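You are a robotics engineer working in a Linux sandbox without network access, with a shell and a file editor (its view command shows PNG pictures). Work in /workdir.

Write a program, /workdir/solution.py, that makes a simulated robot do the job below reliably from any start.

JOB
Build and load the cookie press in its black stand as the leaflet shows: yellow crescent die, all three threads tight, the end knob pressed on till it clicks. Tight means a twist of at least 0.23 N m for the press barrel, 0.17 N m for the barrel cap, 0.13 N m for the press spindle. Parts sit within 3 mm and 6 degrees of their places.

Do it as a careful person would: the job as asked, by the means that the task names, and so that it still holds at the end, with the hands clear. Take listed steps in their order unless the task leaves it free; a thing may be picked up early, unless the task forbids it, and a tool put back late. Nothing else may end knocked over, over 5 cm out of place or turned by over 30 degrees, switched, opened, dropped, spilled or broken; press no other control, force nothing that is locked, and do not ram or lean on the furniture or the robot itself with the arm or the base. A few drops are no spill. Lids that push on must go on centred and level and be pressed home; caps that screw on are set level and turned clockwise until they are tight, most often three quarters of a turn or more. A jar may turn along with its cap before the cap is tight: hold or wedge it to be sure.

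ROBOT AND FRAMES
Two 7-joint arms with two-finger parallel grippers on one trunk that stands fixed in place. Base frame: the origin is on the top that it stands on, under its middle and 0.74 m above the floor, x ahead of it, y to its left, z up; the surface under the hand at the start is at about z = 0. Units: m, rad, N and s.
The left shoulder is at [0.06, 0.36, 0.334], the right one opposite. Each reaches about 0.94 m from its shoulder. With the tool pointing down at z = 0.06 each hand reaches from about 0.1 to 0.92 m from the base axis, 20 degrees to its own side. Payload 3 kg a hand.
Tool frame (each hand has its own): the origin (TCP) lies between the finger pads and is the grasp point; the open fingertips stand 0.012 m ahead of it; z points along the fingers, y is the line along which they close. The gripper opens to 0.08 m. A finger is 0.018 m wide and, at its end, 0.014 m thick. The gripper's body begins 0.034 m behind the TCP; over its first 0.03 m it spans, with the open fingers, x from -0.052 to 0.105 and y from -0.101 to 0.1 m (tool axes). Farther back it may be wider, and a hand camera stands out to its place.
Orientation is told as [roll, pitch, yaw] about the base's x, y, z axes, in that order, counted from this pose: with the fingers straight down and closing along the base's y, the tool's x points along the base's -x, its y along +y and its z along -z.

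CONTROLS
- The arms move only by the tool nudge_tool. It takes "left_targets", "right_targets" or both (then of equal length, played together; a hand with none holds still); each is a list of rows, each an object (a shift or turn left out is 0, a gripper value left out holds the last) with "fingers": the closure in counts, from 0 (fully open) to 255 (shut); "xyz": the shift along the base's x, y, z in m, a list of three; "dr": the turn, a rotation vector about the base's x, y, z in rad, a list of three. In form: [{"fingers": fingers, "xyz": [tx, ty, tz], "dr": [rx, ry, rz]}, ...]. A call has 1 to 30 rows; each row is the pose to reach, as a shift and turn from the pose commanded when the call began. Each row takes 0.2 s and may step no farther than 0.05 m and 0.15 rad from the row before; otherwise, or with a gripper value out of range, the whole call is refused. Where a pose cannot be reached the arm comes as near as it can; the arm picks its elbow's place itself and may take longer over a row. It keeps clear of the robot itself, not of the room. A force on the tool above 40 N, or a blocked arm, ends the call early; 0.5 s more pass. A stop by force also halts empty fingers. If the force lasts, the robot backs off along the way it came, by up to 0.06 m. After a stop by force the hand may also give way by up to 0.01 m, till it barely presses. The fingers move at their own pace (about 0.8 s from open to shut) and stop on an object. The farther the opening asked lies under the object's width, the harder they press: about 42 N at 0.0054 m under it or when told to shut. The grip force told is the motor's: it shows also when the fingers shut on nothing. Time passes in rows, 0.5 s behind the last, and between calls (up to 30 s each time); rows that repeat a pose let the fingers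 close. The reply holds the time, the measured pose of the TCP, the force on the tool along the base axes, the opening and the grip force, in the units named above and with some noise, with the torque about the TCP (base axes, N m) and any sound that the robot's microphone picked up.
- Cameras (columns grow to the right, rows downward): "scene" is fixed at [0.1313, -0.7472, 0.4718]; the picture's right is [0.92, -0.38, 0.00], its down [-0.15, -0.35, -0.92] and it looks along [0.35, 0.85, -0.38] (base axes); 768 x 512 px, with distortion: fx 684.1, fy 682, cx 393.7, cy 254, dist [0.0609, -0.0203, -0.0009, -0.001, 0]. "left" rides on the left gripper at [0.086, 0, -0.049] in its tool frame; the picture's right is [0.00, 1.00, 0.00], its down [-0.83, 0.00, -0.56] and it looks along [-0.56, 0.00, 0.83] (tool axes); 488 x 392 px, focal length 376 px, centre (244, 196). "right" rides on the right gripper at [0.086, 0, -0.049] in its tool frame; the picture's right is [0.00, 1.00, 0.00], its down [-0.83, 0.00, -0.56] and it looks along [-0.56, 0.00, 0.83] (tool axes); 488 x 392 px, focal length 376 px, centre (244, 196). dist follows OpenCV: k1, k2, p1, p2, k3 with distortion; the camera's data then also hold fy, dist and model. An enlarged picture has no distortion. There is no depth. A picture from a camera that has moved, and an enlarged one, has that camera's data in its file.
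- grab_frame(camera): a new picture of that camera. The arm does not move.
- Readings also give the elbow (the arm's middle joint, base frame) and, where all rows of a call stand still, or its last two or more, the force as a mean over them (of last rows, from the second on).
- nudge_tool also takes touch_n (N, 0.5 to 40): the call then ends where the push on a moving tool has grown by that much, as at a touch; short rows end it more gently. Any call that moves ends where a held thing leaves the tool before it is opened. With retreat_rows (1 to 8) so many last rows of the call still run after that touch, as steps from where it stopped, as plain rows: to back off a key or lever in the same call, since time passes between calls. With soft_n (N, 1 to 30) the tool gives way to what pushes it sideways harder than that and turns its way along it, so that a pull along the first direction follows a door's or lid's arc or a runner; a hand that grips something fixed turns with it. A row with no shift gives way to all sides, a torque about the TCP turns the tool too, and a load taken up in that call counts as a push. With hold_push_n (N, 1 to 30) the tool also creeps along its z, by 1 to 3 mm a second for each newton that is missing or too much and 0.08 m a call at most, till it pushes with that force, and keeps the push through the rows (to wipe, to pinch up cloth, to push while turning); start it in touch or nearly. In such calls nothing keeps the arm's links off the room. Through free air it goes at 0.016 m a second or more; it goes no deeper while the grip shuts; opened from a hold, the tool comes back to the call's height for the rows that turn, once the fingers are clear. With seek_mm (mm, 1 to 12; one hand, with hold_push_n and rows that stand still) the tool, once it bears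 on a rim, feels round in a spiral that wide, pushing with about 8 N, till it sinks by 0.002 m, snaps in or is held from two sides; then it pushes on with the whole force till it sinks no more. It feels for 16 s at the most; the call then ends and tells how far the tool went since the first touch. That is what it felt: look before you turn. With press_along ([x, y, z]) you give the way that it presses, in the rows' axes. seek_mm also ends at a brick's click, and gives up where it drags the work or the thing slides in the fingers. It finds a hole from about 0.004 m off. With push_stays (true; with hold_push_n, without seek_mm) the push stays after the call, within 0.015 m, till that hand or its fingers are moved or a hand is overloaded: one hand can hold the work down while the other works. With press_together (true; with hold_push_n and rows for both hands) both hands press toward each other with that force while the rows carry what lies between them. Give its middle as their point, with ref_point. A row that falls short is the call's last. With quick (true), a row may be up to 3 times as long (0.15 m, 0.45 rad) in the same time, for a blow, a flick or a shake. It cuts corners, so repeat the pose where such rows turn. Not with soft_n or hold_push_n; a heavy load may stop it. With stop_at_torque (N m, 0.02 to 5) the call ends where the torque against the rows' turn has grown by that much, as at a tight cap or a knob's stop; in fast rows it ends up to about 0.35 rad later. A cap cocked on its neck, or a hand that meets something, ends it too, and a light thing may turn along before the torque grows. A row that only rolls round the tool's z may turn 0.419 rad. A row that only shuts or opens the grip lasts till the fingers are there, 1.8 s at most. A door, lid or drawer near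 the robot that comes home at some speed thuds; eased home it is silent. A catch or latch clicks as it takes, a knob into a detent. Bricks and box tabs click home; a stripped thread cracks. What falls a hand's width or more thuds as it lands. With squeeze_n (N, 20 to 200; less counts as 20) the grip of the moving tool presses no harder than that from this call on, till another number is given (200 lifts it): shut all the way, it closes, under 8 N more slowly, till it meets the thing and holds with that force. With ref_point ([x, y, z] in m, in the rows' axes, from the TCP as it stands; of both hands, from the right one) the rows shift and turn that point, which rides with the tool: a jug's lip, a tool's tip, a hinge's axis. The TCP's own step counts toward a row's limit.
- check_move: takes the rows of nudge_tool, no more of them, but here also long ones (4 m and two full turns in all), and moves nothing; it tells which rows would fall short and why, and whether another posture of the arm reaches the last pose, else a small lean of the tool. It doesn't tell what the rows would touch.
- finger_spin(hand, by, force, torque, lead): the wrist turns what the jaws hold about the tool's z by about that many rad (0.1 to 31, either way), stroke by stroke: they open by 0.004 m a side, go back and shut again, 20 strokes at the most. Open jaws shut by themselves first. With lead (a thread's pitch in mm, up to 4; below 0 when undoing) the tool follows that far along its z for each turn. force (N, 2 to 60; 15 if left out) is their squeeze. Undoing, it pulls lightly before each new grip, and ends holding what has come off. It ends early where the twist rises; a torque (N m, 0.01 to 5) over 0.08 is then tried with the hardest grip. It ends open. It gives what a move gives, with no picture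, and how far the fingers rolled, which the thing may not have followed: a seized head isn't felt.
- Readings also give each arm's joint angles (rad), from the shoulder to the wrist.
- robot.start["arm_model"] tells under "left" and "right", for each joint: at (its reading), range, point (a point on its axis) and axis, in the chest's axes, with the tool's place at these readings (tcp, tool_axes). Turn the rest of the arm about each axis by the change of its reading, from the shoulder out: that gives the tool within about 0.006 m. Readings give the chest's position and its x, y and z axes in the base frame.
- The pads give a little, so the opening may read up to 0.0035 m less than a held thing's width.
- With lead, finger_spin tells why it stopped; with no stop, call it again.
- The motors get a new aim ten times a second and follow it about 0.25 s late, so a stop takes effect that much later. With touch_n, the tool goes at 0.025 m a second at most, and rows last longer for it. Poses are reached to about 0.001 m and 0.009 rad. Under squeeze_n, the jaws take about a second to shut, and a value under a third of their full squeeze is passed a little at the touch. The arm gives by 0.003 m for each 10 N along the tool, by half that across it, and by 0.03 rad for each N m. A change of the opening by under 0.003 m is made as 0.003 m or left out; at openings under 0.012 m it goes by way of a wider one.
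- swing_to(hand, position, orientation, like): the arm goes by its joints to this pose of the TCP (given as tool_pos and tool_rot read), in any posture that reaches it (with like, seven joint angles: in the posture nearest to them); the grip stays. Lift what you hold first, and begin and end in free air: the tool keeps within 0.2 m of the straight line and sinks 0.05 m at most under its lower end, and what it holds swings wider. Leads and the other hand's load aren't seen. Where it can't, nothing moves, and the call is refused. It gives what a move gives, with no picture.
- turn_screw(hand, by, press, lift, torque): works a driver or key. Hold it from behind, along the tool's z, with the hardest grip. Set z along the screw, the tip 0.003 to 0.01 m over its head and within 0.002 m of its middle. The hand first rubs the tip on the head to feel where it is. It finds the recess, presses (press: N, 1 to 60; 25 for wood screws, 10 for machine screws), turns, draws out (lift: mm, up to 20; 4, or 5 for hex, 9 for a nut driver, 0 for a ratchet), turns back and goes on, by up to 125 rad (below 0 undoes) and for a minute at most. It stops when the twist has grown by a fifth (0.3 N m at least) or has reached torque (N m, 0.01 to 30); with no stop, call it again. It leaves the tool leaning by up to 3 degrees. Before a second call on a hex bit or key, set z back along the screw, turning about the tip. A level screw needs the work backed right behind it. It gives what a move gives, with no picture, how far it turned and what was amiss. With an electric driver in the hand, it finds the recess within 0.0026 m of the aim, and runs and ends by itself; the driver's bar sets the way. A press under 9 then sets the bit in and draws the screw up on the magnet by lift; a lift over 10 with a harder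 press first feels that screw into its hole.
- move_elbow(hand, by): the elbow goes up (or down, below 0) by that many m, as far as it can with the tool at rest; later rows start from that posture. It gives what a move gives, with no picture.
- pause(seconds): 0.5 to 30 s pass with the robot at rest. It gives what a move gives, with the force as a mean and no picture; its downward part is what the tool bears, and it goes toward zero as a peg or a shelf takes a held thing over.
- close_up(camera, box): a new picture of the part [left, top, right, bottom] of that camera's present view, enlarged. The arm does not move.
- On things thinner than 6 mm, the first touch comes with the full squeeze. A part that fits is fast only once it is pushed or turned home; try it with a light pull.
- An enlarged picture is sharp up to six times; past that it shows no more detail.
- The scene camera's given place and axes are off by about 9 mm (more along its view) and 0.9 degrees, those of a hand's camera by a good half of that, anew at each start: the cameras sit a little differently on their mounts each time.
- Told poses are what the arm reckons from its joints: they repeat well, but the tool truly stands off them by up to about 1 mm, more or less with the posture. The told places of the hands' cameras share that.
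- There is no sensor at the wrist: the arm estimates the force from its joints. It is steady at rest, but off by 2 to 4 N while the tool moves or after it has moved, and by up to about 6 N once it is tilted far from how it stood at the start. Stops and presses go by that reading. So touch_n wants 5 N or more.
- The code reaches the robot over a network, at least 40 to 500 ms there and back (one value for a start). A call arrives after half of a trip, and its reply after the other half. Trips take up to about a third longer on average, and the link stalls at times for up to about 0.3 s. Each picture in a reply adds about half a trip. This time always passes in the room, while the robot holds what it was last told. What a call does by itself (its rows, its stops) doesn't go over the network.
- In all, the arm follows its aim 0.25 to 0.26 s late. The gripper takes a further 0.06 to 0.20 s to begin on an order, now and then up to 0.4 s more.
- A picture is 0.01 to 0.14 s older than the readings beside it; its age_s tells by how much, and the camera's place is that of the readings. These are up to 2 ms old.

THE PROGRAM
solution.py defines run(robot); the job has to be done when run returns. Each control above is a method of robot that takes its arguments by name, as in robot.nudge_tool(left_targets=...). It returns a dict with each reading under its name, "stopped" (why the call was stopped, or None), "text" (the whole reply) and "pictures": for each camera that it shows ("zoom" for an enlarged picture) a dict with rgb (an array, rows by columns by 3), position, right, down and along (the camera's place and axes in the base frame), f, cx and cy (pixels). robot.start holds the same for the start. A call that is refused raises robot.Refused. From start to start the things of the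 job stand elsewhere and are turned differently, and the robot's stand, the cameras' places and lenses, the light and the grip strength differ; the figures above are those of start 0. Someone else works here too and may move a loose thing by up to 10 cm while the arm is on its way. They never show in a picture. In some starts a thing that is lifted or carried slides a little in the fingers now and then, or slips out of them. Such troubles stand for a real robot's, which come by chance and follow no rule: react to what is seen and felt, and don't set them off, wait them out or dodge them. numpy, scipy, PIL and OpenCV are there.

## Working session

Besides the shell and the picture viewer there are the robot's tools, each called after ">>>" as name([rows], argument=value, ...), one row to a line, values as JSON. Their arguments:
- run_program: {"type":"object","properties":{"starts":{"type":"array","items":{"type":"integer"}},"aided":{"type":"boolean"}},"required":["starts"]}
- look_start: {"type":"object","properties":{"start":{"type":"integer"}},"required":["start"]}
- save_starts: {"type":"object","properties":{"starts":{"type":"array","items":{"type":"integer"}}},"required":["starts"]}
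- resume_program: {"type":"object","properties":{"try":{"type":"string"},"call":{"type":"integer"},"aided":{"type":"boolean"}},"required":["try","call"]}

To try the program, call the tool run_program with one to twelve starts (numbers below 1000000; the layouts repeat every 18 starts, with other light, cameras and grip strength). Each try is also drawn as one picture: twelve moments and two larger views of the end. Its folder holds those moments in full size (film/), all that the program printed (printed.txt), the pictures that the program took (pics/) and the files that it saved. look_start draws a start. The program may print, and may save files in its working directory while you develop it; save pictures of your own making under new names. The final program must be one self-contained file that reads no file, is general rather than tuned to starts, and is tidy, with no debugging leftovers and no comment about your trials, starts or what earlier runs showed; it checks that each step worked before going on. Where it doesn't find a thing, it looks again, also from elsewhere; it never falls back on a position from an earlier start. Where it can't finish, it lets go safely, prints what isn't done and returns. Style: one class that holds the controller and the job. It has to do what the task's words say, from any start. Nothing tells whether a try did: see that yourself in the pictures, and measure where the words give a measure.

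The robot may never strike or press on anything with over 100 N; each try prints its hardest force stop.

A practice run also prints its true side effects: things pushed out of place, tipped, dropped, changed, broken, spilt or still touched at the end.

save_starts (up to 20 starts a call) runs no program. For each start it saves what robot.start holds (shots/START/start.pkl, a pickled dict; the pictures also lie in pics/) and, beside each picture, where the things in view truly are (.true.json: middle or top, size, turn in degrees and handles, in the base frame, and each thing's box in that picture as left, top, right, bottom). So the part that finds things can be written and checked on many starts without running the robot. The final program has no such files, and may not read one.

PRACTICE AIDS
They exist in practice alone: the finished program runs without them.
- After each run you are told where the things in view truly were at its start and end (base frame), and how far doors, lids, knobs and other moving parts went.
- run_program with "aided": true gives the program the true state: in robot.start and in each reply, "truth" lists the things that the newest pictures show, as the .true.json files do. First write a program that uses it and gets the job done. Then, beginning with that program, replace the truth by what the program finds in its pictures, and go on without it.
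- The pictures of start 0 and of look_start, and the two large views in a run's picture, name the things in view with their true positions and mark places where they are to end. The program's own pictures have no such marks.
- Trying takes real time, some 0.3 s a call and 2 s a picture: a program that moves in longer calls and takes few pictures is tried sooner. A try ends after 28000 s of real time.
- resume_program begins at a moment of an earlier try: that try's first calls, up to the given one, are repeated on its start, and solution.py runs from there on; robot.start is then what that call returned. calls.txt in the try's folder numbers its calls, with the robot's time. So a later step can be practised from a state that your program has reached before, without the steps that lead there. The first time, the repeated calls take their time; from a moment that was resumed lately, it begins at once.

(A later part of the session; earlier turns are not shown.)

```bash
cd /workdir; cat dev/src/40_map.py dev/src/50_look.py
```

```text
    # The map of the table

    def outline(self, view, bodies, margin):
        """The pixels of a view that some bodies cover, with a margin in pixels."""
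        mask = np.zeros(view['clear'].shape, np.uint8)
        for prisms, pose in bodies:
            for prism in prisms:
                pixels = np.clip(self.project(view, placed(pose, corners_of([prism]))), -9999, 9999)
                cv2.fillConvexPoly(mask, cv2.convexHull(np.int32(np.round(pixels))), 1)
        return ndimage.distance_transform_edt(1 - mask) <= margin if mask.any() else mask > 0

    def layers(self, views, images, heights):
        """Lays an image of each view on the map at each height, and averages the views that see a cell."""
        images = [np.float32(np.dstack([image, view['clear']]) * view['clear'][..., None])
                  for view, image in zip(views, images)]
        for height in heights:
            total = np.zeros(GRID + images[0].shape[2:], np.float32)
            for view, image in zip(views, images):
                total += self.from_above(view, image, GRID_CORNER + (0, 0, height), CELL, GRID)
            yield total[..., :-1] / (total[..., -1:] + .5)

    def find_leaflets(self, views):
        """The poses of the leaflets' feet, from the five lines that run up each of them."""
        def shifted(image, shift):
            return cv2.warpAffine(image, np.c_[np.eye(2), -shift[::-1] / CELL], GRID[::-1])

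        lines = []
        for view in views:
            grey = cv2.GaussianBlur(np.log(np.float32(view['rgb']).mean(2) + 25), (0, 0), .7)
            lines.append(np.minimum(cv2.morphologyEx(grey, cv2.MORPH_BLACKHAT, np.ones((1, 7))) / .08, 1) - .25)
        heights, yaws, scores = np.arange(.015, .235, .012), np.radians(np.arange(-20, 21)), []
        stack = list(self.layers(views, lines, heights))
        for yaw in yaws:
            back, across = spin(yaw)[:2, :2].T
            slope = sum(shifted(layer, back * height * np.tan(LEAFLET_LEAN)) for layer, height in zip(stack, heights))
            scores.append(sum(shifted(slope, across * .101 * line) for line in range(-2, 3)) / 5 / len(heights))
        scores, feet = np.array(scores), []
        scores[:, :int((self.stand[0, 3] - GRID_CORNER[0]) / CELL)] = 0
        while scores.max() > .035:
            turn, x, y = ndimage.maximum_position(scores)
            feet.append(frame(GRID_CORNER + (x * CELL, y * CELL, 0), (0, 0, yaws[turn])))
            scores[:, :, max(y - 200, 0):y + 200] = 0
        return feet

    def find_boards(self, views):
        """The cells of the map that the wooden boards take up, also under the things on them."""
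        wood = next(self.layers(views, [view['wood'] for view in views], [BOARD]))[..., 0]
        wood, boards = np.uint8(ndimage.binary_opening(wood > .4, iterations=3)), np.zeros(GRID, np.uint8)
        for outline in cv2.findContours(wood, cv2.RETR_EXTERNAL, cv2.CHAIN_APPROX_SIMPLE)[0]:
            cv2.fillConvexPoly(boards, np.int32(np.round(cv2.boxPoints(cv2.minAreaRect(outline)))), 1)
        return boards > 0

    def chart(self, views, boards):
        """The map's layers at each level: edges that face four ways, the colours, and things of any kind."""
        images = []
        for view in views:
            contrast = cv2.GaussianBlur(np.nan_to_num(view['contrast']), (0, 0), 1.1)
            right, down = view['camera'][0, :2] + 1j * view['camera'][1, :2]
            slopes = cv2.Sobel(contrast, -1, 1, 0) * right + cv2.Sobel(contrast, -1, 0, 1) * down
            squares = (slopes / (contrast[..., :1] + 40) / 8) ** 2
            edges = squares.sum(2) / (np.abs(squares).sum(2) + .012 ** 2)
            images.append(np.dstack([edges.real, edges.imag, view['colours'], view['things']]))
        levels = []
        for layer in self.layers(views, images, np.arange(0, .136, LEVEL)):
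            glass = np.where(boards, layer[..., -3], layer[..., -2])  # pale over wood, cool over the table
            levels.append(np.int8(100 * np.dstack([layer[..., :2], -layer[..., :2], layer[..., 2:-1], glass, layer[..., -1]])))
        return np.moveaxis(levels, 3, 0).copy()

    def match_map(self, name, chart, corner, size):
        """For each way in which a part may rest, its pose over a corner cell and its scores from there on."""
        for pose, sets in templates(name):
            for lift in (0, 3):
                shares = []
                for entries in sets:
                    total = np.zeros(size, np.int16)
                    for layer, level, x, y in (entries + (0, lift, *corner)).tolist():
                        total += chart[layer, level, x:x + size[0], y:y + size[1]]
                    shares.append(total / np.float32(100 * len(entries)))
                edges, inner, outer = shares
                scores = np.maximum(edges, 0) * (inner - 1.5 * outer)
                yield frame(GRID_CORNER + (*(CELL * np.array(corner)), LEVEL * lift)) @ pose, scores

    def guesses(self, name, chart, wrong):
        """Poses of a part that fit the map well, with their scores: a few unlike ones at each of the best places."""
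        border = 40
        best = functools.reduce(np.maximum, (scores for _, scores in self.match_map(
            name, chart, (border, border), np.array(GRID) - 2 * border)))
        places = GRID_CORNER[:2] + CELL * (np.moveaxis(np.indices(best.shape), 0, 2) + border)
        for place in wrong:
            best[np.linalg.norm(places - place[:2], axis=2) < .018] = 0
        found, enough = [], .5 * best.max()
        for _ in range(8):
            x, y = ndimage.maximum_position(best)
            if best[x, y] <= enough:
                break
            best[np.linalg.norm(places - places[x, y], axis=2) < .018] = 0
            near = [(scores.max(), frame((*np.multiply(ndimage.maximum_position(scores), CELL), 0)) @ pose)
                    for pose, scores in self.match_map(name, chart, (x + border - 5, y + border - 5), (11, 11))]
            unlike = []
            for score, pose in sorted(near, key=lambda guess: -guess[0]):
                if score > enough and all(pose[:3, 2] @ other[:3, 2] < .8 for _, other in unlike):
                    unlike.append((score, pose))
            found += unlike[:6]
        return found

    def locate(self, name, views, chart, wrong=()):
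        """The likeliest pose of a loose part in the views of a survey, leaving out some wrong places; or None."""
        best, enough = None, .005
        for score, guess in self.guesses(name, chart, [*wrong, *itertools.starmap(middle_of, self.where.items())]):
            seeing = [view for view in views
                      if (np.abs(self.project(view, middle_of(name, guess)) - VIEW / 2) < VIEW / 2).all()]
            if seeing:
                pose, found = self.fit(PARTS[name], guess, seeing, (.005, .004, .003, .002, .0015))
                taken = any(distance(PARTS[other]['solid'], there, middle_of(name, pose)) < .002
                            for other, there in self.where.items())
                score *= found.mean() - .2
                if score > enough and -.006 < underside_of(name, pose) < .03 and not taken:
                    best, enough = pose, score
        return best

    def map_clutter(self, views, boards):
        """Maps the boards and whatever stands where all views show something else than ground, and the free spots."""
        parts = [(PARTS[name]['solid'], pose) for name, pose in self.where.items()] + [(STAND, self.stand)]
        things = [view['things'] & ~self.outline(view, parts, 3) for view in views]
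        ground = [np.dstack([view['wood'], ~view['wood'] & ~view['things']]) for view in views]
        wood, table = np.moveaxis(next(self.layers(views, ground, [BOARD])), 2, 0)
        filled, solid = [], np.zeros(GRID, bool)
        for top, layer in zip(TOPS, self.layers(views, things, TOPS - .004)):
            seen = ndimage.binary_opening(layer[..., 0] > .62)
            solid = seen if top < .025 else seen & ndimage.binary_dilation(solid)
            filled.append(solid)
        filled[0] = filled[0] | boards
        filled = np.uint8(np.logical_or.accumulate(filled[::-1])[::-1])
        self.clutter = CELL * np.dstack([np.minimum(cv2.distanceTransform(1 - level, cv2.DIST_L2, 5), 200)
                                         - cv2.distanceTransform(level, cv2.DIST_L2, 5) for level in filled])
        self.spots = []
        for height, share in ((BOARD, wood), (0, table)):
            level = cv2.distanceTransform(np.uint8(share > .62), cv2.DIST_L2, 5) > .04 / CELL
            self.spots += [GRID_CORNER + (*(cell * 8 * CELL), height) for cell in np.argwhere(level[::8, ::8])]

    def changes(self, chart):
        """The map's layers, with the edges and things that have stood there from the start toned down."""
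        chart = chart.copy()
        chart[:4] = np.clip(chart[:4] - np.float32(FADE) * self.first_chart[:4], -100, 100)
        chart[-1] = np.maximum(chart[-1] - self.first_chart[-1], 0)
        return chart

    def map_table(self, views, lost=None, wrong=()):
        """Finds the loose parts, the larger ones first, and then maps the rest. Those not seen keep their places.

        A lost part is sought chiefly where something has changed, and not at the places known to be wrong.
        """
        printed = [([(.018, .31, (.001, .21), 4)], foot @ pitch(LEAFLET_LEAN)) for foot in self.leaflets]
        for view in views:
            view['clear'] &= ~self.outline(view, printed, 0)
            self.sort_colours(view)
        boards = self.find_boards(views)
        chart = self.chart(views, boards)
        if self.first_chart is None:
            self.first_chart = chart
        before, self.where = self.where, {name: self.where[name] for name in self.done}
        for name in ('ring', 'cap', 'die', 'dough', 'handle', 'piston', 'barrel', 'spindle', 'knob'):
            if name not in self.done:
                pose = self.locate(name, views, self.changes(chart), wrong) if name == lost else self.locate(name, views, chart)
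                if pose is not None:
                    self.where[name] = pose
        self.where = before | self.where
        self.map_clutter(views, boards)

    # Looking for things

    def survey(self):
        """Pictures of the whole table from above; each survey takes them from other places."""
        shift = np.array([(0, 0, 0), (-.02, .04, .02), (0, -.04, .02)][self.surveys % 3])
        self.surveys += 1
        return [self.picture(hand) for hand, places in SURVEY.items() for *place, lean in places
                if self.reach([view_pose(place + shift, 0, lean, 0)], hands=[hand])]

    def look_round(self, target, size, count, lean, ranges, hands=tuple(SIDE), without=()):
        """Enlarged pictures of a place, each from another side: at about that lean, and the first range if possible."""
        aways, leans, yaws = np.reshape(np.meshgrid(ranges, lean * np.array([.3, .9, 1.45]),
                                                    np.arange(12) * np.pi / 6), (3, -1))
        goals = np.array([view_pose(target, *view) for view in zip(aways, leans, yaws)])
        sights = (placed(goals, LENS[None])[:, 0] - target) / aways[:, None]
        cost = 3 * np.abs(leans - lean) + 5 * (aways != ranges[0])
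        if self.clutter is not None:
            cost += 8 * (self.gap(target + sights[:, None] * np.arange(.035, .2, .005)[:, None], without).min(1) < .005)
        views = []
        for _ in range(count):
            choice = self.reach(goals, cost, hands)
            if choice:
                views.append(self.picture(choice[0], target, size))
                cost = cost + 10 * np.maximum(1 - np.linalg.norm(sights - sights[choice[1]], axis=1) / lean / 1.6, 0)
        return views

    def calibrate(self, views):
        """Finds the stand in a survey, and looks at it from all round to learn how the joints and cameras sit."""
        stand = self.find_stand(views)
        for hand, (count, ranges) in itertools.product(SIDE, ((3, (.39, .34)), (4, (.26, .3)))):
            views = views + self.look_round(stand, .14, count, .3, ranges, [hand])
        self.stand = self.fit_arms(views, stand)

    def set_up(self):
        """Finds the stand, calibrates the cameras and maps the table."""
        for hand in SIDE:
            tool = self.tool(hand)
            self.glide(hand, rise(max(.4 - tool[2, 3], 0)) @ tool, step=.04)
        for _ in range(3):
            views = self.survey()
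            self.calibrate(views)
            if self.stand is not None:
                break
        else:
            raise RuntimeError('the stand was not found')
        self.fixtures.append((STAND, self.stand))
        self.balance(views)
        self.leaflets = self.find_leaflets(views)
        self.fixtures += [(LEAFLET, foot @ pitch(LEAFLET_LEAN) @ frame((.086, 0, 0))) for foot in self.leaflets]
        self.wall = max((foot[0, 3] + .19 for foot in self.leaflets), default=self.wall)
        self.map_table(views)
        while len(self.where) < len(PARTS) and self.surveys < 3:
            self.map_table(self.survey())
        spindle = self.where.get('spindle')
        if spindle is not None and tilt_of(spindle) < .2:
            self.fixtures.append((HOLDER, frame((*spindle[:2, 3], BOARD))))

    def on_press(self, name, pose=None):
        middle = middle_of(name, self.where[name] if pose is None else pose)
        return np.hypot(*(middle - self.stand[:3, 3])[:2]) < .03

    def likely_poses(self, name):
        """Poses that a part may have in the place where it is thought to be."""
        shape, pose = PARTS[name], self.where[name]
        place, rests = middle_of(name, pose)[:2], [rest for rest, _ in templates(name)]
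        rests = rests[::1 + (len(rests) > 60)]
        poses = [pose, reversed_pose(name, pose)]
        poses += [frame((*place, max(underside_of(name, pose), BOARD / 2))) @ rest for rest in rests]
        if self.on_press(name):
            poses += [frame((*place, height)) @ rest for rest in rests if tilt_of(rest) < .1
                      for height in np.linspace(shape['seat'], shape['entry'], 4)]
        return poses

    def study(self, name):
        """Looks closely where a part is thought to be and notes its pose. Tells whether it is there."""
        size = 2 * np.abs(corners_of(PARTS[name]['solid']) - (0, 0, height_of(PARTS[name]) / 2)).max() + .05
        views = self.look_round(middle_of(name, self.where[name]), size, 2 if self.on_press(name) else 3, .55,
                                (.24, .36), without=[name, *self.done])
        for _ in range(2):  # where it isn't quite in its place, the first fit may mistake how it lies
            pose = self.best_fit(name, self.likely_poses(name), views) if len(views) > 1 else None
            expected = middle_of(name, self.where.pop(name))
            if pose is None:
                return False
            self.where[name] = pose
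            if np.linalg.norm((middle_of(name, pose) - expected)[:2]) < .002:
                break
        if tilt_of(pose) < .08 and not self.on_press(name):  # it stands on level ground
            self.where[name] = frame(middle_of(name, pose)) @ spin(yaw_of(pose)) @ rise(-height_of(PARTS[name]) / 2)
        return True

    def find(self, name):
        """Makes sure where a part is: where it was last, else anywhere on the table, else on the press."""
        for _ in range(3):
            if name in self.where and self.study(name):
                return True
            views, wrong = self.survey(), []
            while len(wrong) < 3:
                self.map_table(views, name, wrong)
                if name not in self.where:
                    break
                wrong.append(middle_of(name, self.where[name]))
                if self.study(name):
                    return True
            self.where[name] = self.seats(name)[0]
        return False
```

```bash
cd /workdir; cat dev/src/60_grasp.py
```

```text
    # Taking parts and putting them down

    def seats(self, name):
        """The poses of a part in the finished press, for each way round that it fits."""
        if name == 'ring':
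            yaws = np.pi / 6 + np.arange(6) * np.pi / 3
        elif name == 'handle':
            yaws = yaw_of(self.where['spindle']) - yaw_of(self.stand) + np.arange(6) * np.pi / 3
        else:
            yaws = np.arange(12) * np.pi / 6
        return np.array([self.stand @ spin(yaw) @ rise(PARTS[name]['seat']) for yaw in yaws])

    def seatings(self, name, grip, width):
        """The tool poses that bring a held part to the press, each with the free one to which it is then lowered."""
        shape, hold = PARTS[name], np.linalg.inv(grip)
        if tilt_of(hold @ DOWN) > shape['slant'] + .15:
            return []
        fingertips = placed(hold, finger_corners(width).reshape(-1, 3))[:, 2].min()
        lowest = shape.get('rest', shape['entry'] + .0015 - fingertips)
        seats = self.seats(name) @ rise(-shape['seat'])
        ends = seats @ rise(lowest) @ hold
        free = self.hand_gap(ends, hand_balls(width + PLAY), [name]) > -.0005
        return list(zip((seats @ rise(shape['entry'] + .03) @ hold)[free], ends[free]))

    def put_downs(self, name, grip, width):
        """Tool poses that set a held part down at the origin, and their costs: the more upright it ends, the less."""
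        balls, options = hand_balls(width + PLAY), []
        steady = {'spindle': 0, 'barrel': .2, 'dough': .2}.get(name, .55)  # it rights itself from so far
        for tip in np.arange(-18, 19) * np.pi / 18:
            tool = pitch(np.arctan2(grip[0, 2], -grip[2, 2]) + tip) @ DOWN
            tool = rise(-underside_of(name, tool @ grip)) @ tool
            off = np.abs(tilt_of(tool @ grip) - np.array([0, np.pi / 2, np.pi]))
            cost = np.where(off < (steady, .36, steady), (0, 20, 40) + 8 * off, np.inf).min()
            if np.isfinite(cost) and (placed(tool, balls[:, :3])[:, 2] - balls[:, 3]).min() > -.001:
                options.append((cost + tilt_of(tool @ DOWN), tool))
        return sorted(options, key=lambda option: option[0])

    def distrust(self, tools):
        """A cost for tool poses that are like those tried before with the same part."""
        return sum(10 * (np.abs(tools - tried).max((1, 2)) < .3) for tried in self.tried)

    def rolls(self, name):
        return name == 'barrel' and abs(self.where[name][2, 2]) < .5

    def grasps(self, name):
        """Ways to take a part: a cost, the tool's pose, the part's width, and the tool's poses over the press.

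        Without any such poses, the part has to be put down and taken anew.
        """
        shape, rests = PARTS[name], [self.where[name]]
        if shape.get('reversible') and tilt_of(rests[0]) > 1:
            rests.append(reversed_pose(name, rests[0]))
        options = []
        least = .002 if self.rolls(name) and len(self.tried) < 2 else -.004  # the map errs on the safe side
        for pose, (rank, (site, width)), depth, slant in itertools.product(
                rests, enumerate(shape['grips']), (.007, .0095), np.arange(-16, 17) * np.pi / 18):
            yaws = {0: np.arctan2(pose[2, 1], pose[2, 0]) + np.arange(24) * np.pi / 12,
                    4: (0, np.pi), 6: np.pi / 6 + np.arange(6) * np.pi / 3}[shape['solid'][0][3]]
            tools = np.array([pose @ spin(yaw) for yaw in yaws]) @ rise(site) @ pitch(slant) @ DOWN @ rise(-depth)
            tools, balls = tools[tilt_of(tools @ DOWN) < 1.2], hand_balls(width + TIGHT_PLAY)
            if not len(tools) or (distance(shape['solid'], pose, placed(tools[0], balls[:, :3])) - balls[:, 3]).min() < .003:
                continue
            gaps = np.min([self.gap(placed(tools @ rise(-back), balls[:, :3]), [name]) for back in (0, .012, .03, .06)],
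                          axis=0) - balls[:, 3]
            costs = (.3 * (np.maximum(1 - gaps / .009, 0) ** 2).sum(1) + 20000 * np.maximum(-gaps.min(1), 0)
                     + 1.5 * rank + 600 * (depth - .007) + 2 * tilt_of(tools @ DOWN) + self.distrust(tools))
            if shape.get('soft'):  # held off its middle, it would swing in the light grip
                costs += 800 * abs(site - height_of(shape) / 2) * np.sin(tilt_of(pose))
            grip = np.linalg.inv(tools[0]) @ pose
            downs = self.put_downs(name, grip, width)
            overs = [over for over, _ in self.seatings(name, grip, width)] if abs(slant) < shape['slant'] + .06 else []
            for cost, tool in zip(costs[gaps.min(1) > least], tools[gaps.min(1) > least]):
                if overs:
                    options.append((cost + 5 * abs(slant), tool, width, overs))
                if downs:
                    options.append((cost + 14 + downs[0][0], tool, width, []))
        return sorted(options, key=lambda option: option[0])

    def choices(self, name):
        """The grasps that the arms can make, best first.

        Each is a cost, a hand, its posture 6 cm short, the tool's pose, the part's width, and whether it can go in so.
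        """
        options, choices, at_press = self.grasps(name), [], {}
        while options or choices:
            if options and (not choices or choices[0][0] > options[0][0] + 4):  # better ones may yet come
                batch, options = options[:100], options[100:]
                tools = np.array([option[1] for option in batch])
                for hand in SIDE:
                    joints, cost = self.postures(hand, tools @ rise(-.06))
                    there, strain = self.inverse(hand, tools, joints, ease=0)
                    strain[self.arm_gap(hand, there) < .003] = np.inf
                    cost = (cost + strain + self.inverse(hand, rise(.06) @ tools, there, ease=0)[1]) / 2
                    choices += zip(cost + [option[0] for option in batch], itertools.repeat(hand), joints, batch)
                choices = sorted((choice for choice in choices if np.isfinite(choice[0])), key=lambda choice: choice[0])
                continue
            cost, hand, joints, (_, tool, width, overs) = choices.pop(0)
            if overs and (hand, id(overs)) not in at_press:
                at_press[hand, id(overs)] = overs, self.postures(hand, overs)[1].min()
            if not overs or at_press[hand, id(overs)][1] < 15:
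                yield cost, hand, joints, tool, width, bool(overs)

    def effort(self, name):
        """The cost of the best grasp of a part."""
        return next(self.choices(name), [200])[0]

    def in_the_way(self, name):
        """A loose part that has to go before another one can be taken well, or None."""
        where, effort, found = self.where, self.effort(name), None
        away = {other: np.linalg.norm(middle_of(other, where[other]) - middle_of(name, where[name]))
                for other in where if other != name and other not in self.done}
        for other in sorted(away, key=away.get):
            if found is None and effort > 35 and away[other] < .16:
                self.where = {key: pose for key, pose in self.where.items() if key != other}
                if self.effort(name) < effort - (60 if other == 'spindle' else 25):
                    found = other
        self.where = where
        return found

    def approach(self, name):
        """Takes a hand to the best grasp that it can get to, but 6 cm short. Returns the hand and the grasp, or None."""
        for _, hand, joints, tool, width, direct in itertools.islice(self.choices(name), 20):
            self.park(*set(SIDE) - {hand})
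            play = PLAY if self.hand_gap(tool, hand_balls(width + PLAY), [name]) > .003 else TIGHT_PLAY
            if abs(self.now[hand + '_opening'] - width - play) > .001:
                self.open_to(hand, width + play)
            if self.travel(hand, joints):
                return hand, tool, width, direct
        return None

    def last_look(self, hand, name):
        """Corrects a part's pose from just above it, and makes sure that nobody has moved it."""
        shape, pose = PARTS[name], self.where[name]
        middle = middle_of(name, pose)
        pose, found = self.fit(shape, pose, [self.picture(hand, middle, .14)], (.004, .003, .002, .0012),
                               (.002, .002, .0004, .01, .01, .02), frame(middle))
        if found.mean() < (.22 if shape.get('clear') else .35):
            raise RuntimeError(f'the {name} is no longer where it was')
        self.where[name] = pose

    def pick(self, name, hand, tool, width):
        """Makes a grasp and lifts the part."""
        grip = np.linalg.inv(tool) @ self.where[name]
        self.tried.append(tool)
        for back in (.05, .025):
            self.settle(hand, tool @ rise(-back))
            self.last_look(hand, name)
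            tool = self.where[name] @ np.linalg.inv(grip)
        self.glide(hand, tool, step=.005, touch_n=7)
        if np.linalg.norm((self.tool(hand) - tool)[:3, 3]) > .003:
            self.misses += 1
            raise RuntimeError(f'the fingers did not get round the {name}')
        if PARTS[name].get('soft'):
            self.pinch(hand, width)
        else:
            self.open_to(hand, 0, squeeze_n=40 if name == 'knob' else 30)
        tool, pose = self.tool(hand), self.where[name]
        self.held, self.width = (hand, name, centred(name, np.linalg.inv(tool) @ pose)), width
        if not self.holding() or not -.0045 < self.now[hand + '_opening'] - width < .003:
            self.let_go(hand, width)
            raise RuntimeError(f'the fingers missed the {name}')
        del self.where[name]
        self.tried.pop()
        self.misses = 0
        self.withdraw(hand)
        if not self.holding() or np.linalg.norm((self.tool(hand) - tool)[:3, 3]) < .03:
            raise RuntimeError(f'the {name} did not come up with the hand')

    def pinch(self, hand, width):
        """Takes soft dough lightly.

        Jaws that come to rest on a thing short of the opening asked squeeze it hard. So they first stop
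        just clear of the dough, and are then asked for less than their smallest step of 3 mm.
        """
        for _ in range(6):
            self.open_to(hand, width)
            opening = self.now[hand + '_opening']
            if abs(opening - width) < .0008:
                self.open_to(hand, opening - .0022)
                if self.squeeze(hand) > .9:
                    return
                if self.now[hand + '_opening'] < width - .0015:
                    width -= .001
            self.open_to(hand, width + PLAY)

    def squeeze(self, hand):
        return np.mean([self.call('pause', seconds=.5)[hand + '_grip_force'] for _ in range(3)])

    def holding(self):
        """Tells whether the part taken is still between the fingers."""
        hand, name, _ = self.held
        if PARTS[name].get('soft'):
            return self.squeeze(hand) > .3
        return self.call('pause', seconds=.5)[hand + '_opening'] > .004

    def check_grip(self):
        """Looks how the held part sits in the fingers, since it may have slid down or swung."""
        hand, name, grip = self.held
        if not self.holding():
            raise RuntimeError(f'the {name} has slipped out')
        shape, tool = PARTS[name], self.tool(hand)
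        view = self.picture(hand, middle_of(name, tool @ grip), height_of(shape) + .07)
        dent = np.diag([1, self.now[hand + '_opening'] / self.width if shape.get('soft') else 1, 1, 1])
        best = .25
        for slide, tip in itertools.product((0, .006, .012), (0, -.1, .1)):
            pose, found = self.fit(shape, rise(-slide) @ tool @ pitch(tip) @ dent @ grip, [view],
                                   (.004, .003, .002, .0012, .0008), (.001, .001, .001, .01, .04, .01), tool)
            score = found.mean() - .04 * bool(slide) - .06 * bool(tip)
            if score > best:
                best, pose = score, np.linalg.inv(tool @ dent) @ pose
                self.held = hand, name, centred(name, frame(pose[:3, 3], turn_between(np.eye(4), pose)))

    def let_go(self, hand, width):
        """Opens the fingers a little and backs away."""
        self.open_to(hand, max(width, self.now[hand + '_opening']) + PLAY)
        self.held = None
        self.withdraw(hand)

    def free_spots(self):
        """A few spots to put a part on, handy and with room round them, and their costs."""
        spots = np.array(self.spots)
        around = [(.06 * np.cos(yaw), .06 * np.sin(yaw), .02) for yaw in np.arange(8) * np.pi / 4]
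        taken = np.any([self.gap(spots + (0, 0, height)) < height - .003 for height in (.02, .05)], axis=0)
        away = np.hypot(*(spots - self.stand[:3, 3])[:, :2].T)
        cost = (10 * away + 4 * np.abs(spots[:, 0] - .3) + 100 * (taken | (away < .13))
                - 200 * np.minimum(self.gap(spots[:, None] + around).min(1), .02))
        chosen = []
        for index in np.argsort(cost):
            if len(chosen) < 6 and all(np.linalg.norm(spots[index] - spots[other]) > .05 for other in chosen):
                chosen.append(index)
        return spots[chosen], cost[chosen]

    def put_down(self):
        """Sets the held part on a free spot, as nearly upright as the hand can."""
        hand, name, grip = self.held
        spots, costs = (np.repeat(column, 12, 0) for column in self.free_spots())
        balls = hand_balls(self.width + PLAY)
        for _, tool in self.put_downs(name, grip, self.width)[:5]:
            under = frame(-middle_of(name, tool @ grip) * (1, 1, 0)) @ tool
            goals = np.array([frame(spot) @ spin(turn * np.pi / 6) @ under for turn, spot in enumerate(spots)])
            blocked = np.minimum(self.hand_gap(goals, balls) + .002, self.hand_gap(goals @ rise(-.05), balls) - .01) < 0
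            extra = costs + self.distrust(goals) + np.where(blocked, np.inf, self.postures(hand, goals)[1])
            choice = self.reach(rise(.04) @ goals, extra, [hand])
            if choice:
                break
        else:
            raise RuntimeError(f'there is no room to put the {name} down')
        self.check_grip()
        goal, level, grip = goals[choice[1]], spots[choice[1], 2], self.held[2]
        goal = rise(level - underside_of(name, goal @ grip)) @ goal
        self.tried.append(goal)
        self.settle(hand, rise(.014) @ goal)
        self.glide(hand, rise(-.001 if PARTS[name].get('soft') else -.006) @ goal, step=.002, touch_n=5)
        pose = self.tool(hand) @ grip
        self.where[name] = rise(level - underside_of(name, pose)) @ pose
        self.let_go(hand, self.width)

    def shove(self, name):
        """Pushes a part that the fingers cannot get round to where it has more room."""
        pose, self.misses = self.where[name], 0
        middle, body = middle_of(name, pose), placed(pose, corners_of(PARTS[name]['solid'], .003))
        upper = body[body[:, 2] > max(body[:, 2].min(), BOARD) + .002]
        starts, ends, costs = [], [], []
        for yaw, turn, dip in itertools.product(np.arange(16) * np.pi / 8, np.arange(4) * np.pi / 2, (.005, .009)):
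            ahead, aside, height = ((body - middle * (1, 1, 0)) @ spin(yaw)[:3, :3]).T
            lane = np.abs(aside) < .01
            start, end = (frame((*middle[:2], 0), (0, 0, yaw)) @ frame((along, 0, height[lane].max() + .012 - dip))
                          @ spin(turn) @ DOWN for along in ahead[lane].min() + np.array([-.022, .018]))
            if self.hand_gap(np.array([start, (start + end) / 2, end]), hand_balls(0), [name]).min() > .001:
                gaps = self.gap(upper + np.linspace(0, .035, 5)[:, None, None] * spin(yaw)[:3, 0], [name])
                if gaps.min(initial=0) > gaps[0].min(initial=0) - .001:
                    starts.append(start)
                    ends.append(end)
                    costs.append(-1000 * np.minimum(gaps[-1] - upper[:, 2], 0).sum() / len(body) - 300 * dip)
        choice = starts and self.reach(rise(.05) @ starts, np.array(costs) + self.distrust(np.array(starts)))
        if not choice:
            raise RuntimeError(f'the {name} cannot be reached')
        hand, index = choice
        self.open_to(hand, 0)
        self.tried.append(starts[index])
        if not self.glide(hand, starts[index], step=.005, touch_n=7):
            self.glide(hand, ends[index], step=.003, touch_n=7)
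        self.withdraw(hand)
        del self.where[name]  # it may have rolled on or moved its neighbours, so the table is to be mapped anew

    def roll(self, name):
        """Rolls the lying barrel under the fingertips to the side where it has more room."""
        pose, self.misses, (_, length, radius, _) = self.where[name], 0, PARTS[name]['solid'][0]
        axis = placed(rise(.01) @ pose, np.linspace((0, 0, 0), (0, 0, length), 10))
        way = max((frame(middle_of(name, pose), (0, 0, np.arctan2(pose[1, 2], pose[0, 2]) + turn)) for turn in (0, np.pi)),
                  key=lambda way: self.gap(axis + .025 * way[:3, 1], [name]).min())
        leans, turns = np.reshape(np.meshgrid(np.linspace(-.6, .6, 7), np.arange(4) * np.pi / 2), (2, -1))
        starts = np.array([way @ frame((0, -.008, radius - .003), (0, lean, 0)) @ spin(turn) @ rise(.012) @ DOWN
                           for lean, turn in zip(leans, turns)])
        self.tried.append(starts[0])
        for hand in SIDE:
            self.open_to(hand, 0)
        cramped = np.maximum(.005 - self.hand_gap(starts, hand_balls(0), [name]), 0)
        choice = self.reach(rise(.04) @ starts, 4 * np.abs(leans) + 1000 * cramped)
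        if not choice:
            raise RuntimeError(f'the {name} cannot be reached')
        hand, index = choice
        self.glide(hand, starts[index], step=.002, touch_n=5)
        self.glide(hand, frame(.04 * way[:3, 1]) @ self.tool(hand), step=.003, hold_push_n=5, press_along=[0, 0, -1])
        self.withdraw(hand)
        del self.where[name]
```

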